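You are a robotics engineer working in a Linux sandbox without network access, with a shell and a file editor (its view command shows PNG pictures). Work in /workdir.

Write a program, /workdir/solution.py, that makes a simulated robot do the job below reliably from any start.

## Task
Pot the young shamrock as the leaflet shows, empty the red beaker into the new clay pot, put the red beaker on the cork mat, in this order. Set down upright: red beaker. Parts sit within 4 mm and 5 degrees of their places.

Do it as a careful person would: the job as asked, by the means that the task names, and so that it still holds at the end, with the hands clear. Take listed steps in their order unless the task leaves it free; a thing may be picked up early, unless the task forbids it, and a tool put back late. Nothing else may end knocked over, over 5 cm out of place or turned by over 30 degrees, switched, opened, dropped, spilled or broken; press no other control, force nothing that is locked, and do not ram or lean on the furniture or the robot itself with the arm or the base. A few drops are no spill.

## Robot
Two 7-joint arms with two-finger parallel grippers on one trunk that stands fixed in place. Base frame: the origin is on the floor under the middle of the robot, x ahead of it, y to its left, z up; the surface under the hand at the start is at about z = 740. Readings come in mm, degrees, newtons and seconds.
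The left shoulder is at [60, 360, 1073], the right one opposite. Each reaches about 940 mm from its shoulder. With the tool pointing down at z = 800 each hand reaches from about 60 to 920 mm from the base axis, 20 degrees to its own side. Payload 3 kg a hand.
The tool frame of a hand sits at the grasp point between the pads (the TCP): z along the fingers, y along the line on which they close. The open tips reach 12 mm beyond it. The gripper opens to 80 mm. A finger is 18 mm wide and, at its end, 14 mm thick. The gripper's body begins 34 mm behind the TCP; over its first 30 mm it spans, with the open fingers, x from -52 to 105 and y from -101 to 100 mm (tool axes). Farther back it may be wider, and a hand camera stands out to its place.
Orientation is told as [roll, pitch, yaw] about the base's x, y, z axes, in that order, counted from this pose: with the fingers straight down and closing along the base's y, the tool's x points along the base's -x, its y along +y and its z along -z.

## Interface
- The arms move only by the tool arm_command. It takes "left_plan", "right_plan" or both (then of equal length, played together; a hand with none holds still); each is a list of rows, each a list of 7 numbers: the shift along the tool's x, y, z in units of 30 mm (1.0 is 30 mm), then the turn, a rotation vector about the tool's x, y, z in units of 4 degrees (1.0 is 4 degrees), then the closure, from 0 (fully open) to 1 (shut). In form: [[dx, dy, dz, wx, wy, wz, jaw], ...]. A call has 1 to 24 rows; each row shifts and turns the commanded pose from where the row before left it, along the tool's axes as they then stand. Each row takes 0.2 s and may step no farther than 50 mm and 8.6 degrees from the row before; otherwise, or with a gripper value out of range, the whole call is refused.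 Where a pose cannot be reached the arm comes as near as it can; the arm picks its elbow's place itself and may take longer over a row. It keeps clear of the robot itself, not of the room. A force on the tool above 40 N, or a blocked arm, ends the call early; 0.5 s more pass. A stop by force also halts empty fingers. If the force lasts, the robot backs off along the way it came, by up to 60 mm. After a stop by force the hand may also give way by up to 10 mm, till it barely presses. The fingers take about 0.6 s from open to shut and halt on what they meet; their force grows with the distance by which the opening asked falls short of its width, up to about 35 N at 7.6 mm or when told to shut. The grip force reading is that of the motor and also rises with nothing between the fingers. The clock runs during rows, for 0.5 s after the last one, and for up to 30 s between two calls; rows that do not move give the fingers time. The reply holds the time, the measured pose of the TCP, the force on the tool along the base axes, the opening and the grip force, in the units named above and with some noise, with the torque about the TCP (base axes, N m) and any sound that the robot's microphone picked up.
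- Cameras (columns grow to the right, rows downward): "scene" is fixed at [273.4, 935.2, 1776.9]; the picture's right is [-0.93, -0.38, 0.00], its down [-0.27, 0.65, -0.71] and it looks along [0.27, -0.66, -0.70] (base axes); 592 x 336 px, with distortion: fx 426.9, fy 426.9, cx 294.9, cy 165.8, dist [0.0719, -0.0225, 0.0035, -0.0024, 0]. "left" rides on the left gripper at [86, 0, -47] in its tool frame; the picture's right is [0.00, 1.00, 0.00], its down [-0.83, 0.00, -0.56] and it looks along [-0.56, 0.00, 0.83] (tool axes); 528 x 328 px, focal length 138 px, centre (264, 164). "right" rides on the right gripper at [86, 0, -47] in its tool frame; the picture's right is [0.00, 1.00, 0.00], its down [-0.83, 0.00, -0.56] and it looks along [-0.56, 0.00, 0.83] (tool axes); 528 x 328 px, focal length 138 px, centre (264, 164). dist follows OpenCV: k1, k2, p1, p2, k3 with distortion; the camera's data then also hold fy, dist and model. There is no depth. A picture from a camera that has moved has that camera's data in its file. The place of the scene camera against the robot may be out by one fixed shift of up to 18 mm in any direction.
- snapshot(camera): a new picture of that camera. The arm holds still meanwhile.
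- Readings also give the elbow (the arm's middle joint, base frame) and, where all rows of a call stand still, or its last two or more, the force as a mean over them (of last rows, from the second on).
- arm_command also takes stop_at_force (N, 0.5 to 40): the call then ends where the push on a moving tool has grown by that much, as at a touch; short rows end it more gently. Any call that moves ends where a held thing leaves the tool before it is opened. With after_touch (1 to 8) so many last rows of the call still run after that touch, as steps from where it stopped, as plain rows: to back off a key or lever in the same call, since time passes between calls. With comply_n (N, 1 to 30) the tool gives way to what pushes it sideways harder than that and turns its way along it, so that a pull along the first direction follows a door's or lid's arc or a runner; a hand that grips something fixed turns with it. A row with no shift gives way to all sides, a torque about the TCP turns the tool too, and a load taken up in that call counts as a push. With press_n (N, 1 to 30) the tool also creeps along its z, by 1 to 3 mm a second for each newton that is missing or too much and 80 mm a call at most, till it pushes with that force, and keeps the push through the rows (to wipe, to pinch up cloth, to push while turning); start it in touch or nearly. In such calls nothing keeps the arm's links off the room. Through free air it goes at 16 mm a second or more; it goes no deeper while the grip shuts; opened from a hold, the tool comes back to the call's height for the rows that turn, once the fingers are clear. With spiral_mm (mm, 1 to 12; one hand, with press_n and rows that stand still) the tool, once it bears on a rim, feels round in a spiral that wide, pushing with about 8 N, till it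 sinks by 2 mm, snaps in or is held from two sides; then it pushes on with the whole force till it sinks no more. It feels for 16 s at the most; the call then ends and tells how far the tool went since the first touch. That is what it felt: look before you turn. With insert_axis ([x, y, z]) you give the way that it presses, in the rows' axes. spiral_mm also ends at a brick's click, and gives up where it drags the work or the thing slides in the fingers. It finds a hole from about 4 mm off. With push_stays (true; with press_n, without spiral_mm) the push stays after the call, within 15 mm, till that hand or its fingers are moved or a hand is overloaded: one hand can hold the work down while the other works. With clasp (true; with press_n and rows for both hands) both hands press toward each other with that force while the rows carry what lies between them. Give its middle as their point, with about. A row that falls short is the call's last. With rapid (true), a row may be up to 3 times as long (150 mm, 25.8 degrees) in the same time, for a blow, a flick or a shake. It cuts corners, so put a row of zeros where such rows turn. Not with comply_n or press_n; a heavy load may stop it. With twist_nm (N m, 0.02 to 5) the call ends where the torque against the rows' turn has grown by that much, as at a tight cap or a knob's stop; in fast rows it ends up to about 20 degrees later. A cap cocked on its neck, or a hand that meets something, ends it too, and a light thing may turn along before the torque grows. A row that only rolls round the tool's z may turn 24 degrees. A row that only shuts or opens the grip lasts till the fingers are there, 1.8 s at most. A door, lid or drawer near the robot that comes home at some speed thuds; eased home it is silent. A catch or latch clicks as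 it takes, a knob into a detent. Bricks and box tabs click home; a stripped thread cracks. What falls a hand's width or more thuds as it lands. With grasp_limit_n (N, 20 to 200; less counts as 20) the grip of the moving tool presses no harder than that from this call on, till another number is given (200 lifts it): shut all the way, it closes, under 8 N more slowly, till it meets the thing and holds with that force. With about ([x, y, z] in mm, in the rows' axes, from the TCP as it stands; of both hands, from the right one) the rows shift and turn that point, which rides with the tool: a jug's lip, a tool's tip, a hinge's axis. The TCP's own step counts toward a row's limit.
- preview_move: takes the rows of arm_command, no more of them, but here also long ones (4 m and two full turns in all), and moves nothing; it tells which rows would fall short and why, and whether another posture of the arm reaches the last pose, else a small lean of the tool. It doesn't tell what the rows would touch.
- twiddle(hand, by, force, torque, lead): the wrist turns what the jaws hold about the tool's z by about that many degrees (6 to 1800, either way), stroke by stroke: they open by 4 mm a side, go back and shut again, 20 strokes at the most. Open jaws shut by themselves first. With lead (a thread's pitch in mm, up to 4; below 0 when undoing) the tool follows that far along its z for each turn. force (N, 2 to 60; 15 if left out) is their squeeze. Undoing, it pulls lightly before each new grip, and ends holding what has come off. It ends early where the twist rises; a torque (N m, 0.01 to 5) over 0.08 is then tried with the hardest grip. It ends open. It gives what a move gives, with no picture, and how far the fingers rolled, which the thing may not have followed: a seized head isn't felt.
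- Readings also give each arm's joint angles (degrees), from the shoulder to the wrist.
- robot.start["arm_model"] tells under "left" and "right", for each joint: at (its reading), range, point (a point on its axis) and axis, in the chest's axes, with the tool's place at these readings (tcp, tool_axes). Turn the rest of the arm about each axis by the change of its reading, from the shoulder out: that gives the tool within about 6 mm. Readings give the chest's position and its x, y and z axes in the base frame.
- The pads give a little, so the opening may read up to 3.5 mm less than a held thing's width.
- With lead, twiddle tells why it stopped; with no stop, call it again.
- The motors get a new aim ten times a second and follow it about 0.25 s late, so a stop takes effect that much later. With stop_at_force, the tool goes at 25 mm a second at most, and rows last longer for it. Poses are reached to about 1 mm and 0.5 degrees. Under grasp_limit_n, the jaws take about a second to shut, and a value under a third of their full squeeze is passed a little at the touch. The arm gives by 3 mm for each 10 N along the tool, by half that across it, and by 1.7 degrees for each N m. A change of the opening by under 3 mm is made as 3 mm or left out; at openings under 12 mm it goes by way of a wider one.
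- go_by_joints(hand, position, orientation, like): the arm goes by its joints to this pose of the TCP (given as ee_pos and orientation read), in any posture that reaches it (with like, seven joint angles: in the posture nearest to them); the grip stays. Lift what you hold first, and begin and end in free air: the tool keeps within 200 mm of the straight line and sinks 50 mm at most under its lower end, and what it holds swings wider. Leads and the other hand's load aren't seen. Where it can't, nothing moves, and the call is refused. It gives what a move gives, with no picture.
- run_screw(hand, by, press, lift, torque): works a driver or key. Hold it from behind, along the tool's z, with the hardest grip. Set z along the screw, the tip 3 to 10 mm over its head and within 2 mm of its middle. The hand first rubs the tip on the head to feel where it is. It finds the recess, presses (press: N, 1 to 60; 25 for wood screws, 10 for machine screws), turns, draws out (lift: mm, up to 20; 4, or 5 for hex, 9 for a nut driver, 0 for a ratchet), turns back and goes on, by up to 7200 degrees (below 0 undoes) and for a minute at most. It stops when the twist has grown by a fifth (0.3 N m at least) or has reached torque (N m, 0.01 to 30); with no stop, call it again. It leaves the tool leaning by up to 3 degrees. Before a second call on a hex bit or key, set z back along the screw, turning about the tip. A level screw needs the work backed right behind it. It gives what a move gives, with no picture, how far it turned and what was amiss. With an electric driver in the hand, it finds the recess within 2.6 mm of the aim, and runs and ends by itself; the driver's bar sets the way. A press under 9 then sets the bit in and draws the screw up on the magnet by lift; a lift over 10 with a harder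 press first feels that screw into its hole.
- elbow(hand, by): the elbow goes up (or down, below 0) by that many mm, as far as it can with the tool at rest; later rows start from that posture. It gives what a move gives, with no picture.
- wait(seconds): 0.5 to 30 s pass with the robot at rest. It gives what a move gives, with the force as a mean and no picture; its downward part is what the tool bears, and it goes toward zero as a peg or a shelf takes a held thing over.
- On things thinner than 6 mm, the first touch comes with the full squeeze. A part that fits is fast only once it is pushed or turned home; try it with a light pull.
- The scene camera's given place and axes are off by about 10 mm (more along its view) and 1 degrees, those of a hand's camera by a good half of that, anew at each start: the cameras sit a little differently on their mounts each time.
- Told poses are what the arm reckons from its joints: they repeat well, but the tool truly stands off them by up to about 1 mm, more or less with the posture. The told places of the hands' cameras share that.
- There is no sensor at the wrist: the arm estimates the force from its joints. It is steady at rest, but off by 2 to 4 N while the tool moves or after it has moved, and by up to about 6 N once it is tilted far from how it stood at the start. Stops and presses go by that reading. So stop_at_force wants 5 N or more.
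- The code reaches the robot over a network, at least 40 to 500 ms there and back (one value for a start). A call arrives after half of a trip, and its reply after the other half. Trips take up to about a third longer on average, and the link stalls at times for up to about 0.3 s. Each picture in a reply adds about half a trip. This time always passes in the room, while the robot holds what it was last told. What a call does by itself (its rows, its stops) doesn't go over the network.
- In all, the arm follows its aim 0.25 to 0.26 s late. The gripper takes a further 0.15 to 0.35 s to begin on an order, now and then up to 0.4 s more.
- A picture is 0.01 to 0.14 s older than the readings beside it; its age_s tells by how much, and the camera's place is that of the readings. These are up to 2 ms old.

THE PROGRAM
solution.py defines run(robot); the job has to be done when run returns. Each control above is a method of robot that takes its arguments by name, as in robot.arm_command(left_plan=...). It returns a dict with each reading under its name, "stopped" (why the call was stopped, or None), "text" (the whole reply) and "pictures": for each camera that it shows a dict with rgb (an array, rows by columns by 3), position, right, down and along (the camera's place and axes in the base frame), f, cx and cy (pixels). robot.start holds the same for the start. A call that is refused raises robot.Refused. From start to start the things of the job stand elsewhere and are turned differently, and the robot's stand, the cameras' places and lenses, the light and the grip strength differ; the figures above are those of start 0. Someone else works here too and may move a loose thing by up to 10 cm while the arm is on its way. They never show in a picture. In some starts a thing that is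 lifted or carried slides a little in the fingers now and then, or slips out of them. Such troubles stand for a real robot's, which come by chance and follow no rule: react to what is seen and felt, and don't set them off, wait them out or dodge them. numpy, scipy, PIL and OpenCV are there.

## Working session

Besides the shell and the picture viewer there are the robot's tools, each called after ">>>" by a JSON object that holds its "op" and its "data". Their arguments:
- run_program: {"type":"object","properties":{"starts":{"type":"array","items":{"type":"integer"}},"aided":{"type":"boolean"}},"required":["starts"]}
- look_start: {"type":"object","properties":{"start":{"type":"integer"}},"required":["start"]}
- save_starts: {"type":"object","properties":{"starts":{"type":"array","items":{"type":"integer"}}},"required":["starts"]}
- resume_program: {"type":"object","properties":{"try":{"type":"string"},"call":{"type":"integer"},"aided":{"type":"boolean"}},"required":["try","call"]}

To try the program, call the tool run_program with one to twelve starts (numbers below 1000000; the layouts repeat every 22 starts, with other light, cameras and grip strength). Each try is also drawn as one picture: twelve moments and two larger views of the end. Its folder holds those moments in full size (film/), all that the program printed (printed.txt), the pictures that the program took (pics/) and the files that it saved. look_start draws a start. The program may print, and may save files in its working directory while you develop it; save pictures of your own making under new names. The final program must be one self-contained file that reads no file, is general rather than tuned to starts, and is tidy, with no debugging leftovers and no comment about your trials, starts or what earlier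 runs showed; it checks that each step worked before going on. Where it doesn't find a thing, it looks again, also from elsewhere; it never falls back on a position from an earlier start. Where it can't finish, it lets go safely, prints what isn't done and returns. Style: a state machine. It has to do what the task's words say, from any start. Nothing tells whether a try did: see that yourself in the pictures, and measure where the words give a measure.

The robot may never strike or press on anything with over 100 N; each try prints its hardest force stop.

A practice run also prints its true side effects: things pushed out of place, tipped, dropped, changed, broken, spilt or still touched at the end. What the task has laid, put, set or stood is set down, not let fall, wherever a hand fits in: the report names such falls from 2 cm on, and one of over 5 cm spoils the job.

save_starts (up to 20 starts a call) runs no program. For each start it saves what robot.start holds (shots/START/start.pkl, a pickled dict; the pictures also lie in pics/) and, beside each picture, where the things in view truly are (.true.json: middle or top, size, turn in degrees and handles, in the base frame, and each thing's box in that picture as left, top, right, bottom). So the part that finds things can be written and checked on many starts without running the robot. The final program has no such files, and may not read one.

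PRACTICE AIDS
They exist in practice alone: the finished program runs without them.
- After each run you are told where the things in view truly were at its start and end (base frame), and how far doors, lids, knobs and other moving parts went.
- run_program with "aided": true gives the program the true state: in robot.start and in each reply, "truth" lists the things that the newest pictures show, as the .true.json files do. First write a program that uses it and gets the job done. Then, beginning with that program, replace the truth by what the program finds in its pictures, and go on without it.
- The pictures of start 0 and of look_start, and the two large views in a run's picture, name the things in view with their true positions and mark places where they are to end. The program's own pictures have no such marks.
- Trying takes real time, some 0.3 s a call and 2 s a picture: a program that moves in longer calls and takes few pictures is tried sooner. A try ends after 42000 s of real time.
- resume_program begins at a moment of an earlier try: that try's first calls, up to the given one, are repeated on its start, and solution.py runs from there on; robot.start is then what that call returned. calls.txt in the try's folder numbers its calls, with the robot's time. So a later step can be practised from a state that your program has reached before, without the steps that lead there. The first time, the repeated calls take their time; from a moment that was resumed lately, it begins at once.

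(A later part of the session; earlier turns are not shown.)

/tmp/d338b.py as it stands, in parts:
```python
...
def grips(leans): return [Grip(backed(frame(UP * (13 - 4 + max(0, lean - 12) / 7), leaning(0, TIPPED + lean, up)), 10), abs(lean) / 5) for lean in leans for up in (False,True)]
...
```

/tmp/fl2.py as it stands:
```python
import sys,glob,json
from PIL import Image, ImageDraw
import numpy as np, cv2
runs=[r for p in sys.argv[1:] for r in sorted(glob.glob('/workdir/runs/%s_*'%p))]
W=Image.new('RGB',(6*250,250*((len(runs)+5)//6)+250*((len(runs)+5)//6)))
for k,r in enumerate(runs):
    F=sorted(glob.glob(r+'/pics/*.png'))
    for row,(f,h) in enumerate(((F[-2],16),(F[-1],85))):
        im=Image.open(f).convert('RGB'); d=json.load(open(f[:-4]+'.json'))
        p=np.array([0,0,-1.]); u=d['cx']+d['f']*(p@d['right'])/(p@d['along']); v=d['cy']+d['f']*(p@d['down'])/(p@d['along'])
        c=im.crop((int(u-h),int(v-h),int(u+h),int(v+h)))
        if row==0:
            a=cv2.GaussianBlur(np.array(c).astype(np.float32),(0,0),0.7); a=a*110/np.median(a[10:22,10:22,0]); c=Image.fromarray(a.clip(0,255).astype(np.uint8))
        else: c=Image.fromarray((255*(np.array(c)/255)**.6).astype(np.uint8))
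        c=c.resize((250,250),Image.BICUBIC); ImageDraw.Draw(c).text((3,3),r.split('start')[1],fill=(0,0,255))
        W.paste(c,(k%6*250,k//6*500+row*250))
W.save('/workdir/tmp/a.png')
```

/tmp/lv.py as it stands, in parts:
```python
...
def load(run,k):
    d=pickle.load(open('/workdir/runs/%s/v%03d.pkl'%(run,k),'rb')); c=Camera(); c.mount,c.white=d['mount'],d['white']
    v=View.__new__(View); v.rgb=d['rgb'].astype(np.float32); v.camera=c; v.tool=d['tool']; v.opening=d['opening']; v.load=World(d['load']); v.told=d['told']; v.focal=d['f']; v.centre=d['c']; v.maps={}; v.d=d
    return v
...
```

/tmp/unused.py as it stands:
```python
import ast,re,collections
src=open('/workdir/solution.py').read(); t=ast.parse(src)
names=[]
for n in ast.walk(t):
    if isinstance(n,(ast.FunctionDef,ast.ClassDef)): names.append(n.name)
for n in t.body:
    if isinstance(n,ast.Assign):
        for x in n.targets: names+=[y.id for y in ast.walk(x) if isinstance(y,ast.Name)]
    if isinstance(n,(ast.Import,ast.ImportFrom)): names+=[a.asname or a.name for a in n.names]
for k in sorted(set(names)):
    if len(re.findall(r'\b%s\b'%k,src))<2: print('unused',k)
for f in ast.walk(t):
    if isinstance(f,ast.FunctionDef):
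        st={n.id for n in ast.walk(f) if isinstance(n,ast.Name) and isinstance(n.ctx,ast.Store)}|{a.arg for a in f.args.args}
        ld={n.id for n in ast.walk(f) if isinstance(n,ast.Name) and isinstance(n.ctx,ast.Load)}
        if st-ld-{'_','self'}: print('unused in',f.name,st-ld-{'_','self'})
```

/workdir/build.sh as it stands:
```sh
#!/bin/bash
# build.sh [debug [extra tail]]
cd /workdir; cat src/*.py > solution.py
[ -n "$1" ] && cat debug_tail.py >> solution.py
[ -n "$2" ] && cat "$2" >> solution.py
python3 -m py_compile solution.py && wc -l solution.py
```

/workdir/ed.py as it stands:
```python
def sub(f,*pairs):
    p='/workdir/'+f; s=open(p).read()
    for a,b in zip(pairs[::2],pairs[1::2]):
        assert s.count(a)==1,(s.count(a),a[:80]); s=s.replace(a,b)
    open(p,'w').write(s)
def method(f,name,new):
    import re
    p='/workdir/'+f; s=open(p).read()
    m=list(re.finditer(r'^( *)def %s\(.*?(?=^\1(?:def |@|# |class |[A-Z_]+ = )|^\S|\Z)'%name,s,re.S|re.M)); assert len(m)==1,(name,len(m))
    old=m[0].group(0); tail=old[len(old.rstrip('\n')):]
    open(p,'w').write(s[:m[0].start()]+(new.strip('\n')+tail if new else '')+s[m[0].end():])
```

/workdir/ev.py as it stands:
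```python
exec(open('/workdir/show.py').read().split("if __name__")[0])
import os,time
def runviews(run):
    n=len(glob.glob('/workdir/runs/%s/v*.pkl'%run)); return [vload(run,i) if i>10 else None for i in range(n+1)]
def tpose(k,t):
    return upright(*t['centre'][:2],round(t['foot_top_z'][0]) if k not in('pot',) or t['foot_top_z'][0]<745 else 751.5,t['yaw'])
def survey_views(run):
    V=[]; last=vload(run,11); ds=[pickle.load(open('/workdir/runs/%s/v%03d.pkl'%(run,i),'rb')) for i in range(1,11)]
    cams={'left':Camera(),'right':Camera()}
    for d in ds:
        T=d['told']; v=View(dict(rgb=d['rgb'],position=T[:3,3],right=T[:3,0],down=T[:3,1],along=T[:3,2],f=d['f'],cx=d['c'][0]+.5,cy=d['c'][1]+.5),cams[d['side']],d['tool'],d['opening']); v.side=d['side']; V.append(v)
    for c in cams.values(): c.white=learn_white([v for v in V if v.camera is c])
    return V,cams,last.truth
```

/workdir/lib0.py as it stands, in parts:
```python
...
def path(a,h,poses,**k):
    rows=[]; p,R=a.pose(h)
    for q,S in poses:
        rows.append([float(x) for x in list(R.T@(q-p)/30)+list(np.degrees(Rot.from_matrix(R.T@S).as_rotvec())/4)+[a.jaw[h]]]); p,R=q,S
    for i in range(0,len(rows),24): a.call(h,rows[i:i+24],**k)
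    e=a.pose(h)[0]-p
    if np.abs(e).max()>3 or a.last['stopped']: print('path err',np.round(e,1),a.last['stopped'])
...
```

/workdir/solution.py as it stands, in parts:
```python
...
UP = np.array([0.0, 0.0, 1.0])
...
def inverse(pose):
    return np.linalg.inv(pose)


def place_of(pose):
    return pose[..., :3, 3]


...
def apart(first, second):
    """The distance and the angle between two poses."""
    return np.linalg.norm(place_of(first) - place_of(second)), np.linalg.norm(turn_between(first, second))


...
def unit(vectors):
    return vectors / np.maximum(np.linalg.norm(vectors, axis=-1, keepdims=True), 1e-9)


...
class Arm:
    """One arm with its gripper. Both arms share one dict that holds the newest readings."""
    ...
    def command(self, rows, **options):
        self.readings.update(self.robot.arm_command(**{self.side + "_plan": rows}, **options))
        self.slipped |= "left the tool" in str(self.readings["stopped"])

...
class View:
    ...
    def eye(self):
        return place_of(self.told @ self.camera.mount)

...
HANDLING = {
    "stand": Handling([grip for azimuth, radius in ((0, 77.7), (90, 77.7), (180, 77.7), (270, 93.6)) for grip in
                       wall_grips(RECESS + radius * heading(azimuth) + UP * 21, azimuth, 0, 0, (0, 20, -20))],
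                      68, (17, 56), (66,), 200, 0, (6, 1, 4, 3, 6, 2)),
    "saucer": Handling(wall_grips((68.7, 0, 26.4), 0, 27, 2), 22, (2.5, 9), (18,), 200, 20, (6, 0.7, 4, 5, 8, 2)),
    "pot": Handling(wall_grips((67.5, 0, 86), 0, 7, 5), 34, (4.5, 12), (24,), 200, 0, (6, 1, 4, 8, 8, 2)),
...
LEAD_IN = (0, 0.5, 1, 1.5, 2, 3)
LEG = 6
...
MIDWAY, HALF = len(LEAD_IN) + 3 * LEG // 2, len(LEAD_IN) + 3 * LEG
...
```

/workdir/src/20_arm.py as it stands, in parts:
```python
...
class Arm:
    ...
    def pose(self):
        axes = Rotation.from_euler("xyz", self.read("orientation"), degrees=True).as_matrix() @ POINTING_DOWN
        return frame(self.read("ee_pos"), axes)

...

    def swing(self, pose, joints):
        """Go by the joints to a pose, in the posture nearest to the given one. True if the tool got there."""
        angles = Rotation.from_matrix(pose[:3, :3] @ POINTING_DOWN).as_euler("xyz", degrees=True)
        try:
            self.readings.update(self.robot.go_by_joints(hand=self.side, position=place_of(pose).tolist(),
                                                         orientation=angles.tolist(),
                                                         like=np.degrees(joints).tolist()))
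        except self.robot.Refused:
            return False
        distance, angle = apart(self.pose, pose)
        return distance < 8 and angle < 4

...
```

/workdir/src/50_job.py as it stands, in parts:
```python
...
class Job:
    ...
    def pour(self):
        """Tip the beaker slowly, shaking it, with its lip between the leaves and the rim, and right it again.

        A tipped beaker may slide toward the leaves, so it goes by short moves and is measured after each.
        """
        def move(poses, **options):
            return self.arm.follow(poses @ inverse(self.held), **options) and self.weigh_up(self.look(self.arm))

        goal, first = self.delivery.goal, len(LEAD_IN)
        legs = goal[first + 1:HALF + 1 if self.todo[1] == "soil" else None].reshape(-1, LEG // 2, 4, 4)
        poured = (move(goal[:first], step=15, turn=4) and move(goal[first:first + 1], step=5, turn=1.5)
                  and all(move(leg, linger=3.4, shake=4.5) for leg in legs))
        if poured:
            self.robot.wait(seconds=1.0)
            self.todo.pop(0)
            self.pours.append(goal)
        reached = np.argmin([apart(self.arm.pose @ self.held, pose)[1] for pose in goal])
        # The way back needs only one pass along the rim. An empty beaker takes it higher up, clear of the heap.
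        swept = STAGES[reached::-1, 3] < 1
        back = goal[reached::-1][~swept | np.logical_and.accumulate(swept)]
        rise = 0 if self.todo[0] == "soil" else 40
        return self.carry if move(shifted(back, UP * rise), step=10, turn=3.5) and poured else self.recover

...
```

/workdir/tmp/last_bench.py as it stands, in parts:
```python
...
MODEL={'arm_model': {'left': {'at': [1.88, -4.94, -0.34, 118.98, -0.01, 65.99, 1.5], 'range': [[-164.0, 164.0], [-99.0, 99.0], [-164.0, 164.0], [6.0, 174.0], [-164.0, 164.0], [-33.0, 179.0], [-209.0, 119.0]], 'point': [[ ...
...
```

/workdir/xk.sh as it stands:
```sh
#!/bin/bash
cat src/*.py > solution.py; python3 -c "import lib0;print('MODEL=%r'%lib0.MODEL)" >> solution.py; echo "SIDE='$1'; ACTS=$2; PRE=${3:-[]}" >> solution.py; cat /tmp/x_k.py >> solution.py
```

View /workdir/runs/195_start1068/film.png

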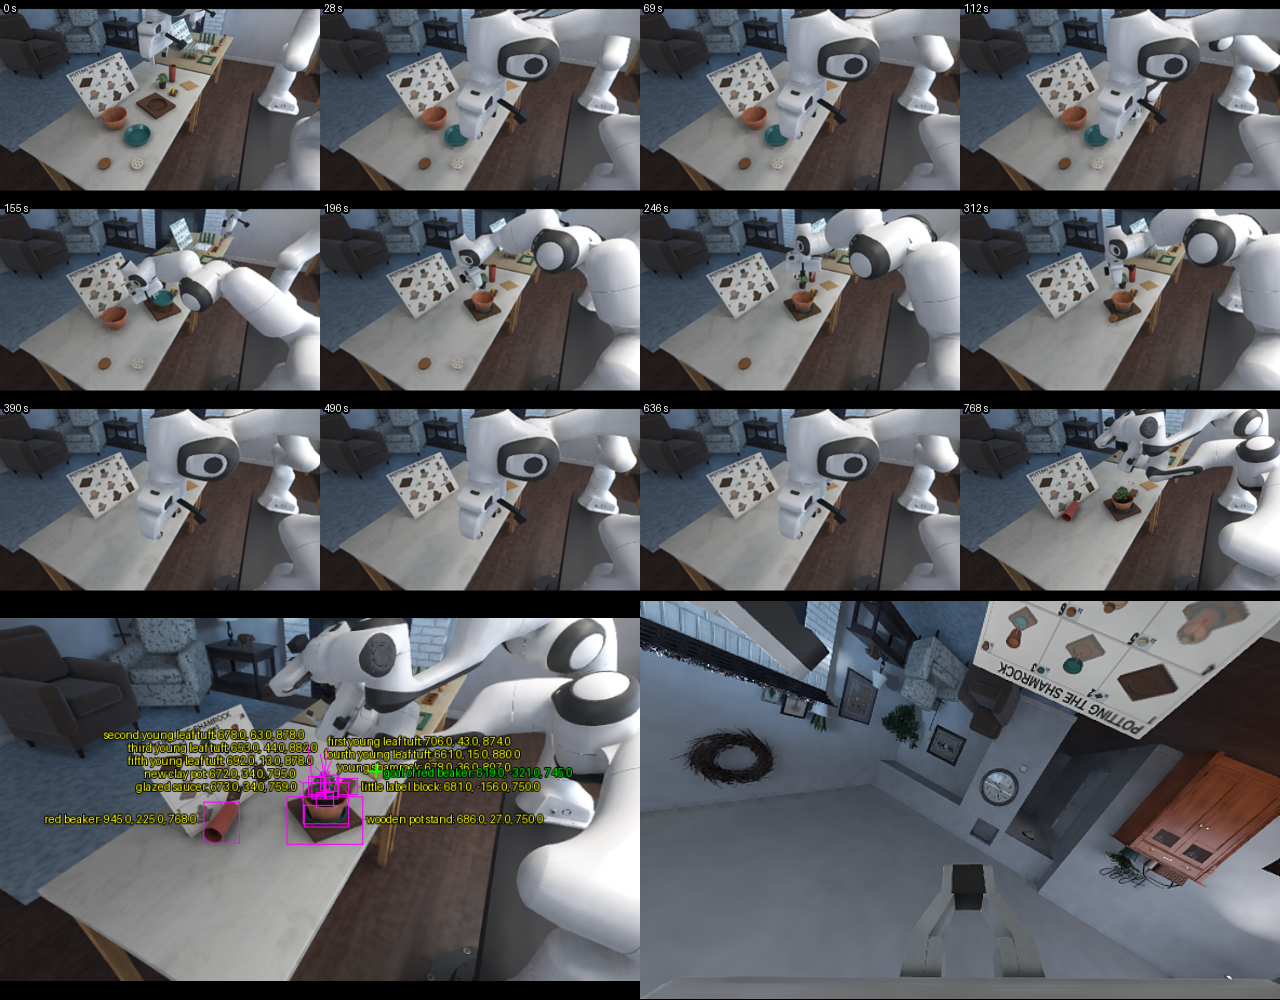

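```bash
cd /workdir && cat > /tmp/x_k2.py <<'E'


def run(robot):
    R = dict(robot.start)
    R.setdefault('arm_model', MODEL); R.setdefault('chest position', [0, 0, 1072.9]); R.setdefault('chest axes', np.eye(3).tolist())
    R.update(robot.wait(seconds=.5))
    arm = Arm(robot, SIDE, R); arm.closure = 1.0
    held = inverse(HANDLING['beaker'].grips[0].tool)
    def tell(tag):
        T = {}
        for cam in (SIDE, 'scene'):
            r = robot.snapshot(camera=cam); t = r.get('truth') or []
            for x in (t if isinstance(t, list) else t.get('things', [])): T[x.get('name')] = x.get('middle')
        print(tag, 'open', arm.opening, 'tcp', place_of(arm.pose).round(1), {k: v for k, v in T.items() if k and ('shamrock' in k or 'beaker' in k or 'clay' in k)})
    def knock(strokes, **o):
        low = arm.pose; axis = (low @ held)[:3, 2]
        way = low[:3, :3].T @ unit(UP - axis) / 30
        t = R['time_s']; arm.command([[*(way * s).tolist(), 0, 0, 0, 1] for s in strokes], **o)
        print('knock', strokes, R['stopped'], round(R['time_s'] - t, 1), np.round(apart(arm.pose, low), 1)); robot.wait(seconds=1)
    tell('before')
    for a in ACTS: eval(a); tell(a)
E
sed 's#/tmp/x_k.py#/tmp/x_k2.py#' xk.sh > xk2.sh; chmod +x xk2.sh; ./xk2.sh right '["knock([48,-48]*3)","knock([48,-48]*3)","arm.follow([shifted(arm.pose,UP*270)],step=10)"]'; python3 -m py_compile solution.py; grep -n "truth" debug_tail.py | head -5
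```

```text
16:        s.raw=rep.get('truth') or getattr(s,'raw',[])
17:        for t in rep.get('truth') or []:
62:        if SAVE: _pk.dump(dict(rgb=v.rgb.astype(np.uint8),told=v.told,f=v.focal,c=v.centre,tool=v.tool,opening=v.opening,joints=arm.joints,load=dict(v.load),mount=v.camera.mount,white=v.camera.white,side=arm.side,world=dict(job.world),truth=dict(S.T),raw=S.raw),open('v%03d.pkl'%S.views,'wb'))
```

>>> {"op": "resume_program", "data": {"try": "179_start1068", "call": 347, "aided": true}}

```text
start 1068: the program ran to its end; ended at 758 s after 15 calls; force stops 0; side effects: rp beaker tipped; rp beaker is still touched; picture: runs/196_start1068/film.png
truly, at the start (base frame, mm): wooden pot stand middle [731.0, 28.0, 750.0], turned 70.0 degrees; yellow name label middle [681.0, -157.0, 769.0], turned -85.0 degrees; glazed saucer middle [685.0, 309.0, 753.0], turned -176.0 degrees; new clay pot middle [851.0, 290.0, 783.0], turned 89.0 degrees; drainage disc middle [594.0, 445.0, 746.0], turned -104.0 degrees; coir disc middle [731.0, 514.0, 747.0], turned -168.0 degrees; young shamrock middle [795.0, -197.0, 763.0], turned -58.0 degrees; red beaker middle [770.0, -323.0, 810.0], turned 75.0 degrees; cork mat top [619.0, -321.0, 745.0], turned 61.0 degrees; fifth young leaf tuft middle [784.0, -222.0, 834.0], turned to 0.0 degrees (shut -45.0, open 60.0); fourth young leaf tuft middle [768.0, -194.0, 836.0], turned to 0.0 degrees (shut -45.0, open 60.0); third young leaf tuft middle [788.0, -172.0, 838.0], turned to 0.0 degrees (shut -45.0, open 60.0); first young leaf tuft middle [817.0, -216.0, 830.0], turned to 0.0 degrees (shut -45.0, open 60.0); second young leaf tuft middle [818.0, -182.0, 834.0], turned to 0.0 degrees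 (shut -45.0, open 60.0)
truly, at the end (base frame, mm): wooden pot stand middle [686.0, 27.0, 750.0], turned 57.0 degrees; yellow name label middle [759.0, -22.0, 769.0], turned 57.0 degrees; glazed saucer middle [673.0, 34.0, 759.0], turned 152.0 degrees; new clay pot middle [672.0, 35.0, 795.0], turned 38.0 degrees; drainage disc middle [672.0, 35.0, 765.0], turned -168.0 degrees; coir disc middle [672.0, 35.0, 777.0], turned 104.0 degrees; young shamrock middle [674.0, 36.0, 807.0], turned -3.0 degrees; red beaker middle [728.0, 93.0, 1240.0], turned -123.0 degrees; cork mat top [619.0, -321.0, 745.0], turned 61.0 degrees; second young leaf tuft middle [675.0, 63.0, 878.0], turned to -0.7 degrees (shut -45.0, open 60.0); third young leaf tuft middle [650.0, 44.0, 882.0], turned to -0.2 degrees (shut -45.0, open 60.0); fifth young leaf tuft middle [688.0, 13.0, 878.0], turned to -0.0 degrees (shut -45.0, open 60.0); fourth young leaf tuft middle [657.0, 16.0, 880.0], turned to -0.6 degrees (shut -45.0, open 60.0)
truly, parts that move: fifth young leaf tuft turns from -45 (shut) to 60 (open) degrees: 0 at the start, 0 to 0 on the way, -0 at the end; fourth young leaf tuft turns from -45 (shut) to 60 (open) degrees: 0 at the start, -12 to 0 on the way, -0.6 at the end; third young leaf tuft turns from -45 (shut) to 60 (open) degrees: 0 at the start, -0.3 to 0 on the way, -0.2 at the end; first young leaf tuft turns from -45 (shut) to 60 (open) degrees: 0 at the start, 0 to 0 on the way, -0 at the end; second young leaf tuft turns from -45 (shut) to 60 (open) degrees: 0 at the start, -21.1 to 0 on the way, -0.7 at the end
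before open 52.4 tcp [727.2  94.8 972.9] {'new clay pot': None, 'young shamrock': None, 'red beaker': None}
knock [48, -48, 48, -48, 48, -48] None 3.7 [0.5 0. ]
knock([48,-48]*3) open 52.4 tcp [727.   94.9 972.5] {'new clay pot': None, 'young shamrock': None, 'red beaker': None}
knock [48, -48, 48, -48, 48, -48] None 4.5 [2.4 0.3]
knock([48,-48]*3) open 52.4 tcp [727.   95.7 974.8] {'new clay pot': None, 'young shamrock': None, 'red beaker': None}
arm.follow([shifted(arm.pose,UP*270)],step=10) open 52.4 tcp [ 727.5   96.  1245.7] {'new clay pot': None, 'young shamrock': None, 'red beaker': None}
```

```bash
cd /workdir && cp tmp/clean_187.py solution.py
```

```text
(no output)
```

```bash
cd /workdir && python3 - <<'E'
import sys; sys.path.insert(0,'/workdir')
from ed import *
sub('src/20_arm.py','''    def swing(self, pose, joints):''','''    def jerk(self, offset, times):
        """Throw the tool by an offset and straight back, so many times."""
        shift = self.pose[:3, :3].T @ offset / 30
        self.command([[*(sense * shift).tolist(), 0.0, 0.0, 0.0, self.closure] for sense in (1, -1) * times])

    def swing(self, pose, joints):''')
sub('src/50_job.py','''        goal, first = self.delivery.goal, len(LEAD_IN)
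        legs = goal[first + 1:HALF + 1 if self.todo[1] == "soil" else None].reshape(-1, LEG // 2, 4, 4)
''','''        goal, first, emptying = self.delivery.goal, len(LEAD_IN), self.todo[1] != "soil"
        legs = goal[first + 1:None if emptying else HALF + 1].reshape(-1, LEG // 2, 4, 4)
''')
sub('src/50_job.py','''        if poured:
            self.robot.wait(seconds=1.0)
''','''        if poured:
            if emptying:
                # Crumbs that cling to the wall have to be thrown off it. Steep strokes keep them aimed at the pot.
                self.arm.jerk(48 * unit(UP - goal[-1, :3, 2]), 3)
            self.robot.wait(seconds=1.0)
''')
E
./build.sh && python3 /tmp/unused.py; awk 'length>120' solution.py | wc -l; diff tmp/clean_187.py solution.py; grep -n "def unit" -A2 solution.py; cp solution.py tmp/clean_197.py; cat /tmp/ev.py | head -30
```

```text
1973 solution.py
unused in search {'score'}
0
413a414,418
>     def jerk(self, offset, times):
>         """Throw the tool by an offset and straight back, so many times."""
>         shift = self.pose[:3, :3].T @ offset / 30
>         self.command([[*(sense * shift).tolist(), 0.0, 0.0, 0.0, self.closure] for sense in (1, -1) * times])
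> 
1587,1588c1592,1593
<         goal, first = self.delivery.goal, len(LEAD_IN)
<         legs = goal[first + 1:HALF + 1 if self.todo[1] == "soil" else None].reshape(-1, LEG // 2, 4, 4)
---
>         goal, first, emptying = self.delivery.goal, len(LEAD_IN), self.todo[1] != "soil"
>         legs = goal[first + 1:None if emptying else HALF + 1].reshape(-1, LEG // 2, 4, 4)
1591a1597,1599
>             if emptying:
>                 # Crumbs that cling to the wall have to be thrown off it. Steep strokes keep them aimed at the pot.
>                 self.arm.jerk(48 * unit(UP - goal[-1, :3, 2]), 3)
104:def unit(vectors):
105-    return vectors / np.maximum(np.linalg.norm(vectors, axis=-1, keepdims=True), 1e-9)
106-
import sys,numpy as np
# per line: start sx sy yaw | label x y yaw | saucer | pot | plant | beaker | mat [| disc]
for l in sys.stdin:
    v=[float(x) for x in l.replace('|',' ').split()]
    if not v: continue
    s=np.array(v[1:3]); a=np.radians(v[3]); y=np.array([-np.sin(a),np.cos(a)]); seat=s+16*y; P=np.reshape(v[7:],(-1,2))
    d=lambda p,q:'%.1f'%np.linalg.norm(np.subtract(p,q))
    print(int(v[0]),'label',d(v[4:6],s-87.5*y),'%+d'%(v[6]-v[3]),'saucer',d(P[0],seat),'pot',d(P[1],seat),'plant',d(P[2],seat),'(to pot',d(P[2],P[1])+')','beaker',d(P[3],P[4]),*['disc '+d(p,seat) for p in P[5:]])
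```

>>> {"op": "run_program", "data": {"starts": [1088,1089,1090,1091,1092,1093]}}

```text
start 1088: the program ran to its end; ended at 814 s after 381 calls; force stops 0; side effects: none; picture: runs/197_start1088/film.png
truly, at the start (base frame, mm): wooden pot stand middle [811.0, -81.0, 750.0], turned -161.0 degrees; yellow name label middle [648.0, -86.0, 769.0], turned -95.0 degrees; glazed saucer middle [614.0, 257.0, 753.0], turned -95.0 degrees; new clay pot middle [815.0, 276.0, 783.0], turned 168.0 degrees; drainage disc middle [599.0, 392.0, 746.0], turned 75.0 degrees; coir disc middle [842.0, 442.0, 747.0], turned 24.0 degrees; young shamrock middle [781.0, -320.0, 763.0], turned 138.0 degrees; red beaker middle [557.0, -79.0, 810.0], turned -76.0 degrees; cork mat top [616.0, -222.0, 745.0], turned -95.0 degrees; first young leaf tuft middle [755.0, -307.0, 830.0], turned to 0.0 degrees (shut -45.0, open 60.0); second young leaf tuft middle [763.0, -341.0, 834.0], turned to 0.0 degrees (shut -45.0, open 60.0); fifth young leaf tuft middle [785.0, -293.0, 834.0], turned to 0.0 degrees (shut -45.0, open 60.0)
truly, at the end (base frame, mm): wooden pot stand middle [811.0, -81.0, 750.0], turned -161.0 degrees; yellow name label middle [784.0, 3.0, 769.0], turned -161.0 degrees; glazed saucer middle [817.0, -96.0, 759.0], turned -137.0 degrees; new clay pot middle [817.0, -95.0, 795.0], turned 157.0 degrees; young shamrock middle [817.0, -95.0, 807.0], turned 152.0 degrees; red beaker middle [617.0, -222.0, 816.0], turned -112.0 degrees; cork mat top [616.0, -222.0, 745.0], turned -95.0 degrees
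truly, parts that move: first young leaf tuft turns from -45 (shut) to 60 (open) degrees: 0 at the start, -0.2 to 0 on the way, -0.2 at the end; second young leaf tuft turns from -45 (shut) to 60 (open) degrees: 0 at the start, -17.9 to 0 on the way, -0.6 at the end; fifth young leaf tuft turns from -45 (shut) to 60 (open) degrees: 0 at the start, -35.7 to 0 on the way, -0.5 at the end; fourth young leaf tuft turns from -45 (shut) to 60 (open) degrees: 0 at the start, 0 to 0 on the way, -0 at the end; third young leaf tuft turns from -45 (shut) to 60 (open) degrees: 0 at the start, 0 to 0.1 on the way, 0 at the end

start 1089: the program ran to its end; ended at 774 s after 407 calls; force stops 0; side effects: none; picture: runs/197_start1089/film.png
truly, at the start (base frame, mm): wooden pot stand middle [816.0, -64.0, 750.0], turned -80.0 degrees; yellow name label middle [618.0, -166.0, 769.0], turned -115.0 degrees; glazed saucer middle [624.0, 146.0, 753.0], turned -173.0 degrees; new clay pot middle [834.0, 158.0, 783.0], turned -66.0 degrees; drainage disc middle [648.0, 360.0, 746.0], turned -155.0 degrees; coir disc middle [553.0, 382.0, 747.0], turned 111.0 degrees; young shamrock middle [774.0, -291.0, 763.0], turned 130.0 degrees; red beaker middle [779.0, -395.0, 810.0], turned 159.0 degrees; cork mat top [638.0, -369.0, 745.0], turned -94.0 degrees; second young leaf tuft middle [753.0, -309.0, 834.0], turned to 0.0 degrees (shut -45.0, open 60.0); first young leaf tuft middle [750.0, -275.0, 830.0], turned to 0.0 degrees (shut -45.0, open 60.0); third young leaf tuft middle [784.0, -315.0, 838.0], turned to 0.0 degrees (shut -45.0, open 60.0); fifth young leaf tuft middle [782.0, -265.0, 834.0], turned to 0.0 degrees (shut -45.0, open 60.0); fourth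 young leaf tuft middle [801.0, -290.0, 836.0], turned to 0.0 degrees (shut -45.0, open 60.0)
truly, at the end (base frame, mm): wooden pot stand middle [790.0, -79.0, 750.0], turned -80.0 degrees; yellow name label middle [705.0, -94.0, 769.0], turned -80.0 degrees; glazed saucer middle [808.0, -77.0, 759.0], turned 180.0 degrees; new clay pot middle [808.0, -77.0, 795.0], turned -84.0 degrees; young shamrock middle [808.0, -78.0, 807.0], turned 156.0 degrees; red beaker middle [640.0, -371.0, 816.0], turned 154.0 degrees; cork mat top [638.0, -369.0, 745.0], turned -94.0 degrees; cork mat middle [638.0, -369.0, 743.0], turned -94.0 degrees
truly, parts that move: second young leaf tuft turns from -45 (shut) to 60 (open) degrees: 0 at the start, -17.4 to 0 on the way, -0.6 at the end; first young leaf tuft turns from -45 (shut) to 60 (open) degrees: 0 at the start, -1.2 to 0 on the way, -0.6 at the end; third young leaf tuft turns from -45 (shut) to 60 (open) degrees: 0 at the start, 0 to 0 on the way, -0 at the end; fifth young leaf tuft turns from -45 (shut) to 60 (open) degrees: 0 at the start, -33.3 to 0.1 on the way, -0.5 at the end; fourth young leaf tuft turns from -45 (shut) to 60 (open) degrees: 0 at the start, 0 to 0 on the way, -0 at the end

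start 1090: the program ran to its end; ended at 850 s after 417 calls; force stops 0; side effects: none; picture: runs/197_start1090/film.png
truly, at the start (base frame, mm): wooden pot stand middle [731.0, 28.0, 750.0], turned 70.0 degrees; yellow name label middle [681.0, -157.0, 769.0], turned -85.0 degrees; glazed saucer middle [685.0, 309.0, 753.0], turned -176.0 degrees; new clay pot middle [851.0, 290.0, 783.0], turned 89.0 degrees; drainage disc middle [594.0, 445.0, 746.0], turned -104.0 degrees; coir disc middle [731.0, 514.0, 747.0], turned -168.0 degrees; young shamrock middle [795.0, -197.0, 763.0], turned -58.0 degrees; red beaker middle [770.0, -323.0, 810.0], turned 75.0 degrees; cork mat top [619.0, -321.0, 745.0], turned 61.0 degrees; fourth young leaf tuft middle [768.0, -194.0, 836.0], turned to 0.0 degrees (shut -45.0, open 60.0); fifth young leaf tuft middle [784.0, -222.0, 834.0], turned to 0.0 degrees (shut -45.0, open 60.0); third young leaf tuft middle [788.0, -172.0, 838.0], turned to 0.0 degrees (shut -45.0, open 60.0); first young leaf tuft middle [817.0, -216.0, 830.0], turned to 0.0 degrees (shut -45.0, open 60.0); second young leaf tuft middle [818.0, -182.0, 834.0], turned to 0.0 degrees (shut -45.0, open 60.0); cork mat middle [619.0, -321.0, 743.0], turned 61.0 degrees; little label block middle [681.0, -157.0, 750.0], turned -85.0 degrees
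truly, at the end (base frame, mm): wooden pot stand middle [687.0, 28.0, 750.0], turned 58.0 degrees; yellow name label middle [761.0, -19.0, 769.0], turned 58.0 degrees; glazed saucer middle [673.0, 38.0, 759.0], turned 175.0 degrees; new clay pot middle [674.0, 37.0, 795.0], turned 55.0 degrees; coir disc middle [673.0, 36.0, 777.0], turned -39.0 degrees; young shamrock middle [676.0, 38.0, 807.0], turned -18.0 degrees; red beaker middle [620.0, -321.0, 816.0], turned 94.0 degrees; cork mat top [619.0, -321.0, 745.0], turned 61.0 degrees
truly, parts that move: fourth young leaf tuft turns from -45 (shut) to 60 (open) degrees: 0 at the start, -12.1 to 0 on the way, -0.5 at the end; fifth young leaf tuft turns from -45 (shut) to 60 (open) degrees: 0 at the start, -0.2 to 0 on the way, -0.1 at the end; third young leaf tuft turns from -45 (shut) to 60 (open) degrees: 0 at the start, -1.3 to 0 on the way, -0.5 at the end; first young leaf tuft turns from -45 (shut) to 60 (open) degrees: 0 at the start, -0.1 to 0.9 on the way, 0.6 at the end; second young leaf tuft turns from -45 (shut) to 60 (open) degrees: 0 at the start, -21.5 to 0 on the way, -0.6 at the end

start 1091: the program ran to its end; ended at 715 s after 375 calls; force stops 0; side effects: none; picture: runs/197_start1091/film.png
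truly, at the start (base frame, mm): wooden pot stand middle [805.0, -172.0, 750.0], turned -81.0 degrees; yellow name label middle [606.0, -288.0, 769.0], turned -100.0 degrees; glazed saucer middle [623.0, 104.0, 753.0], turned -31.0 degrees; new clay pot middle [827.0, 35.0, 783.0], turned -6.0 degrees; drainage disc middle [653.0, 277.0, 746.0], turned 17.0 degrees; coir disc middle [869.0, 287.0, 747.0], turned 35.0 degrees; young shamrock middle [762.0, -368.0, 763.0], turned -156.0 degrees; red beaker middle [850.0, -506.0, 810.0], turned 160.0 degrees; cork mat top [710.0, -528.0, 745.0], turned -115.0 degrees
truly, at the end (base frame, mm): wooden pot stand middle [805.0, -172.0, 750.0], turned -81.0 degrees; yellow name label middle [720.0, -186.0, 769.0], turned -81.0 degrees; glazed saucer middle [821.0, -169.0, 759.0], turned -51.0 degrees; new clay pot middle [820.0, -168.0, 795.0], turned -32.0 degrees; coir disc middle [823.0, -169.0, 777.0], turned -109.0 degrees; young shamrock middle [823.0, -170.0, 807.0], turned -127.0 degrees; red beaker middle [710.0, -529.0, 816.0], turned 149.0 degrees; cork mat top [710.0, -528.0, 745.0], turned -115.0 degrees
truly, parts that move: first young leaf tuft turns from -45 (shut) to 60 (open) degrees: 0 at the start, -1 to 0 on the way, -0.6 at the end; fifth young leaf tuft turns from -45 (shut) to 60 (open) degrees: 0 at the start, -33 to 0 on the way, -0.5 at the end; fourth young leaf tuft turns from -45 (shut) to 60 (open) degrees: 0 at the start, 0 to 0 on the way, 0 at the end; third young leaf tuft turns from -45 (shut) to 60 (open) degrees: 0 at the start, 0 to 0 on the way, -0 at the end; second young leaf tuft turns from -45 (shut) to 60 (open) degrees: 0 at the start, -17.1 to 0 on the way, -0.6 at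 the end

start 1092: the program ran to its end; ended at 729 s after 406 calls; force stops 1, the hardest at 40 N; side effects: none; picture: runs/197_start1092/film.png
truly, at the start (base frame, mm): wooden pot stand middle [766.0, -48.0, 750.0], turned -84.0 degrees; yellow name label middle [688.0, -228.0, 769.0], turned -119.0 degrees; glazed saucer middle [612.0, 168.0, 753.0], turned -167.0 degrees; new clay pot middle [809.0, 149.0, 783.0], turned -88.0 degrees; drainage disc middle [611.0, 332.0, 746.0], turned 127.0 degrees; coir disc middle [836.0, 313.0, 747.0], turned 22.0 degrees; young shamrock middle [822.0, -199.0, 763.0], turned 78.0 degrees; red beaker middle [800.0, -322.0, 810.0], turned 32.0 degrees; cork mat top [642.0, -393.0, 745.0], turned -178.0 degrees; second young leaf tuft middle [795.0, -194.0, 834.0], turned to 0.0 degrees (shut -45.0, open 60.0); third young leaf tuft middle [809.0, -222.0, 838.0], turned to 0.0 degrees (shut -45.0, open 60.0); little label block middle [688.0, -228.0, 750.0], turned -119.0 degrees; cork mat middle [642.0, -393.0, 743.0], turned -178.0 degrees; first young leaf tuft middle [820.0, -170.0, 830.0], turned to 0.0 degrees (shut -45.0, open 60.0)
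truly, at the end (base frame, mm): wooden pot stand middle [766.0, -48.0, 750.0], turned -84.0 degrees; yellow name label middle [679.0, -58.0, 769.0], turned -84.0 degrees; glazed saucer middle [782.0, -46.0, 759.0], turned -175.0 degrees; new clay pot middle [782.0, -47.0, 795.0], turned -96.0 degrees; young shamrock middle [782.0, -46.0, 807.0], turned 97.0 degrees; red beaker middle [643.0, -393.0, 816.0], turned -14.0 degrees; cork mat top [642.0, -393.0, 745.0], turned -178.0 degrees; cork mat middle [642.0, -393.0, 743.0], turned -178.0 degrees
truly, parts that move: second young leaf tuft turns from -45 (shut) to 60 (open) degrees: 0 at the start, -21.5 to 0 on the way, -0.5 at the end; third young leaf tuft turns from -45 (shut) to 60 (open) degrees: 0 at the start, 0 to 0.1 on the way, 0.1 at the end; first young leaf tuft turns from -45 (shut) to 60 (open) degrees: 0 at the start, 0 to 0 on the way, -0 at the end; fifth young leaf tuft turns from -45 (shut) to 60 (open) degrees: 0 at the start, 0 to 0 on the way, -0 at the end; fourth young leaf tuft turns from -45 (shut) to 60 (open) degrees: 0 at the start, -11.8 to 0 on the way, -0.6 at the end

start 1093: the program ran to its end; ended at 867 s after 488 calls; force stops 1, the hardest at 40 N; side effects: none; picture: runs/197_start1093/film.png
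truly, at the start (base frame, mm): wooden pot stand middle [812.0, -83.0, 750.0], turned -110.0 degrees; yellow name label middle [609.0, -144.0, 769.0], turned -70.0 degrees; glazed saucer middle [604.0, 166.0, 753.0], turned 111.0 degrees; new clay pot middle [829.0, 148.0, 783.0], turned -73.0 degrees; drainage disc middle [755.0, 321.0, 746.0], turned 152.0 degrees; coir disc middle [630.0, 383.0, 747.0], turned 109.0 degrees; young shamrock middle [803.0, -316.0, 763.0], turned 89.0 degrees; red beaker middle [762.0, -402.0, 810.0], turned 75.0 degrees; cork mat top [651.0, -374.0, 745.0], turned -86.0 degrees; second young leaf tuft middle [775.0, -316.0, 834.0], turned to 0.0 degrees (shut -45.0, open 60.0); third young leaf tuft middle [795.0, -341.0, 838.0], turned to 0.0 degrees (shut -45.0, open 60.0); first young leaf tuft middle [795.0, -288.0, 830.0], turned to 0.0 degrees (shut -45.0, open 60.0); fourth young leaf tuft middle [824.0, -333.0, 836.0], turned to 0.0 degrees (shut -45.0, open 60.0); fifth young leaf tuft middle [826.0, -301.0, 834.0], turned to 0.0 degrees (shut -45.0, open 60.0)
truly, at the end (base frame, mm): wooden pot stand middle [786.0, -97.0, 750.0], turned -110.0 degrees; yellow name label middle [704.0, -68.0, 769.0], turned -110.0 degrees; glazed saucer middle [802.0, -103.0, 759.0], turned 94.0 degrees; new clay pot middle [801.0, -103.0, 795.0], turned -77.0 degrees; young shamrock middle [803.0, -100.0, 807.0], turned 87.0 degrees; red beaker middle [653.0, -374.0, 816.0], turned 90.0 degrees; cork mat top [651.0, -375.0, 745.0], turned -86.0 degrees; cork mat middle [651.0, -375.0, 743.0], turned -86.0 degrees
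truly, parts that move: second young leaf tuft turns from -45 (shut) to 60 (open) degrees: 0 at the start, -21.5 to 0 on the way, -0.6 at the end; third young leaf tuft turns from -45 (shut) to 60 (open) degrees: 0 at the start, 0 to 1.2 on the way, 0.7 at the end; first young leaf tuft turns from -45 (shut) to 60 (open) degrees: 0 at the start, -11 to 0 on the way, -0.3 at the end; fourth young leaf tuft turns from -45 (shut) to 60 (open) degrees: 0 at the start, -12.2 to 0.6 on the way, -0.6 at the end; fifth young leaf tuft turns from -45 (shut) to 60 (open) degrees: 0 at the start, -16 to 0 on the way, -0.4 at the end
```

```bash
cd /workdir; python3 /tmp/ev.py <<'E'
1088 811 -81 -161 784 3 -161 817 -96 817 -95 817 -95 617 -222 616 -222
1089 790 -79 -80 705 -94 -80 808 -77 808 -77 808 -78 640 -371 638 -369
1090 687 28 58 761 -19 58 673 38 674 37 676 38 620 -321 619 -321 673 36
1091 805 -172 -81 720 -186 -81 821 -169 820 -168 823 -170 710 -529 710 -528 823 -169
1092 766 -48 -84 679 -58 -84 782 -46 782 -47 782 -46 643 -393 642 -393
1093 786 -97 -110 704 -68 -110 802 -103 801 -103 803 -100 653 -374 651 -375
E
wc -c runs/197_*/printed.txt; python3 /tmp/fl2.py 197
```

```text
1088 label 2.0 +0 saucer 0.8 pot 1.4 plant 1.4 (to pot 0.0) beaker 1.0
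1089 label 1.2 +0 saucer 2.4 pot 2.4 plant 2.9 (to pot 1.0) beaker 2.8
1090 label 0.7 +0 saucer 1.6 pot 0.8 plant 3.0 (to pot 2.2) beaker 1.0 disc 0.6
1091 label 1.5 +0 saucer 0.5 pot 1.7 plant 2.3 (to pot 3.6) beaker 1.0 disc 2.3
1092 label 0.9 +0 saucer 0.3 pot 0.7 plant 0.3 (to pot 1.0) beaker 1.0
1093 label 1.0 +0 saucer 1.1 pot 0.5 plant 3.2 (to pot 3.6) beaker 2.2
0 runs/197_start1088/printed.txt
0 runs/197_start1089/printed.txt
0 runs/197_start1090/printed.txt
0 runs/197_start1091/printed.txt
0 runs/197_start1092/printed.txt
0 runs/197_start1093/printed.txt
0 total
```

View /workdir/tmp/a.png

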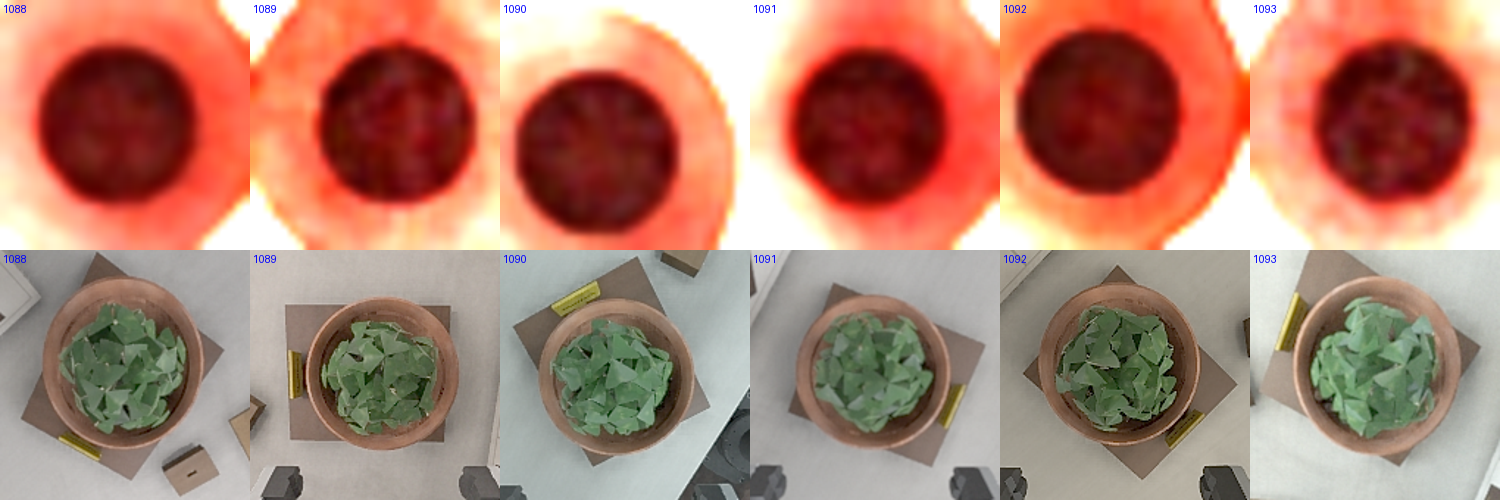

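```bash
cd /workdir && for r in runs/197_start*; do n=$(grep wait $r/calls.txt | tail -1 | awk '{print $1}'); echo $r: $(awk -v n=$n '$1>=n-3 && $1<=n+1 {printf "%s %s %s | ", $1,$2,$4}' $r/calls.txt); done; python3 - <<'E'
import glob,json,os,numpy as np
for s in (1092,1093):
    r='/workdir/runs/197_start%d'%s
    C=[l.split() for l in open(r+'/calls.txt')]; snaps=[c for c in C if c[3]=='snapshot']
    F=sorted(glob.glob(r+'/pics/*.json'),key=lambda f:int(os.path.basename(f).split('_')[0]))
    F=F[len(F)-len(snaps):]
    print(s,' '.join('%s%s:%d,%d,%d'%(c[0],os.path.basename(f).split('_')[1][0],*json.load(open(f))['position']) for c,f in zip(snaps,F) if 30<int(c[0])<260))
E
```

```text
runs/197_start1088: 355 759.1 arm_command | 356 759.4 snapshot | 357 761.7 arm_command | 358 763.5 wait | 359 768.4 arm_command |
runs/197_start1089: 346 676.2 arm_command | 347 676.4 snapshot | 348 678.4 arm_command | 349 680.0 wait | 350 684.7 arm_command |
runs/197_start1090: 391 793.5 arm_command | 392 793.7 snapshot | 393 795.9 arm_command | 394 797.6 wait | 395 803.0 arm_command |
runs/197_start1091: 348 662.7 arm_command | 349 662.8 snapshot | 350 664.7 arm_command | 351 666.3 wait | 352 670.9 arm_command |
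runs/197_start1092: 339 617.5 arm_command | 340 617.6 snapshot | 341 619.6 arm_command | 342 621.2 wait | 343 625.8 arm_command |
runs/197_start1093: 387 723.7 arm_command | 388 723.8 snapshot | 389 725.8 arm_command | 390 727.4 wait | 391 732.2 arm_command |
1092 34r:474,148,848 36r:481,144,827 38r:491,138,808 42r:490,139,831 44r:656,-57,849 53r:780,-45,963 57l:730,233,912 59l:733,234,888 61l:734,233,867 65l:735,234,890 67l:720,47,927 76l:780,-47,1026 81l:554,383,856 83l:551,385,834 85l:551,386,811 89l:550,385,834 92l:840,-76,950 102l:780,-47,959 109r:657,-213,917 111r:649,-207,898 113r:640,-203,878 117r:640,-202,901 120r:851,-66,944 128r:640,-201,926 139r:574,-166,981 141r:778,-46,962 145l:743,334,843 147l:745,332,819 149l:746,332,798 153l:746,331,821 155l:691,-8,910 157l:684,-34,910 167l:782,-47,972 171r:717,-369,1029 173r:717,-368,1003 175r:717,-369,977 177r:717,-369,951 179r:716,-368,923 181r:717,-368,898 183r:736,-358,897 185r:756,-346,897 189r:756,-346,921 192r:653,157,970 205r:678,199,1070 210r:757,-308,902 212r:762,-302,882 214r:767,-294,860 218r:766,-294,885 220r:762,-154,989 227r:779,-46,1025 232r:596,-179,861 234r:602,-180,838 236r:605,-183,817 240r:606,-184,840 242r:584,-68,888 253r:548,-71,981
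1093 31r:708,-136,854 33r:708,-137,831 35r:708,-136,808 39r:708,-136,833 41r:682,-152,840 47r:785,-97,950 52r:465,146,848 54r:474,141,827 56r:483,136,808 60r:483,136,831 62r:672,-89,851 68r:799,-101,963 75l:716,113,911 77l:719,110,889 79l:721,109,866 83l:721,109,890 85l:691,-130,927 94l:797,-102,1026 99l:706,373,861 101l:705,374,839 103l:703,378,816 107l:702,378,840 109l:541,204,840 116l:578,139,939 123r:533,89,863 125r:532,85,840 127r:528,83,819 131r:528,84,843 133r:721,-139,934 143r:799,-102,962 147l:558,391,862 149l:556,391,840 151l:553,390,817 155l:552,390,841 157l:493,197,842 164l:558,159,941 171r:519,106,865 173r:518,103,842 175r:515,98,819 179r:515,99,844 181r:723,-139,936 191r:801,-101,974 196r:793,-189,906 198r:794,-188,899 200r:794,-197,877 202r:794,-205,856 209r:672,-246,1062 211r:672,-384,1061 213r:794,-312,982 218r:679,-447,1030 220r:679,-448,1003 222r:678,-448,977 224r:678,-448,950 226r:678,-448,924 228r:678,-447,897 230r:697,-437,897 232r:717,-426,896 236r:717,-425,921 239r:546,53,929 241r:535,58,930 254r:559,100,1070 259r:722,-417,902
```

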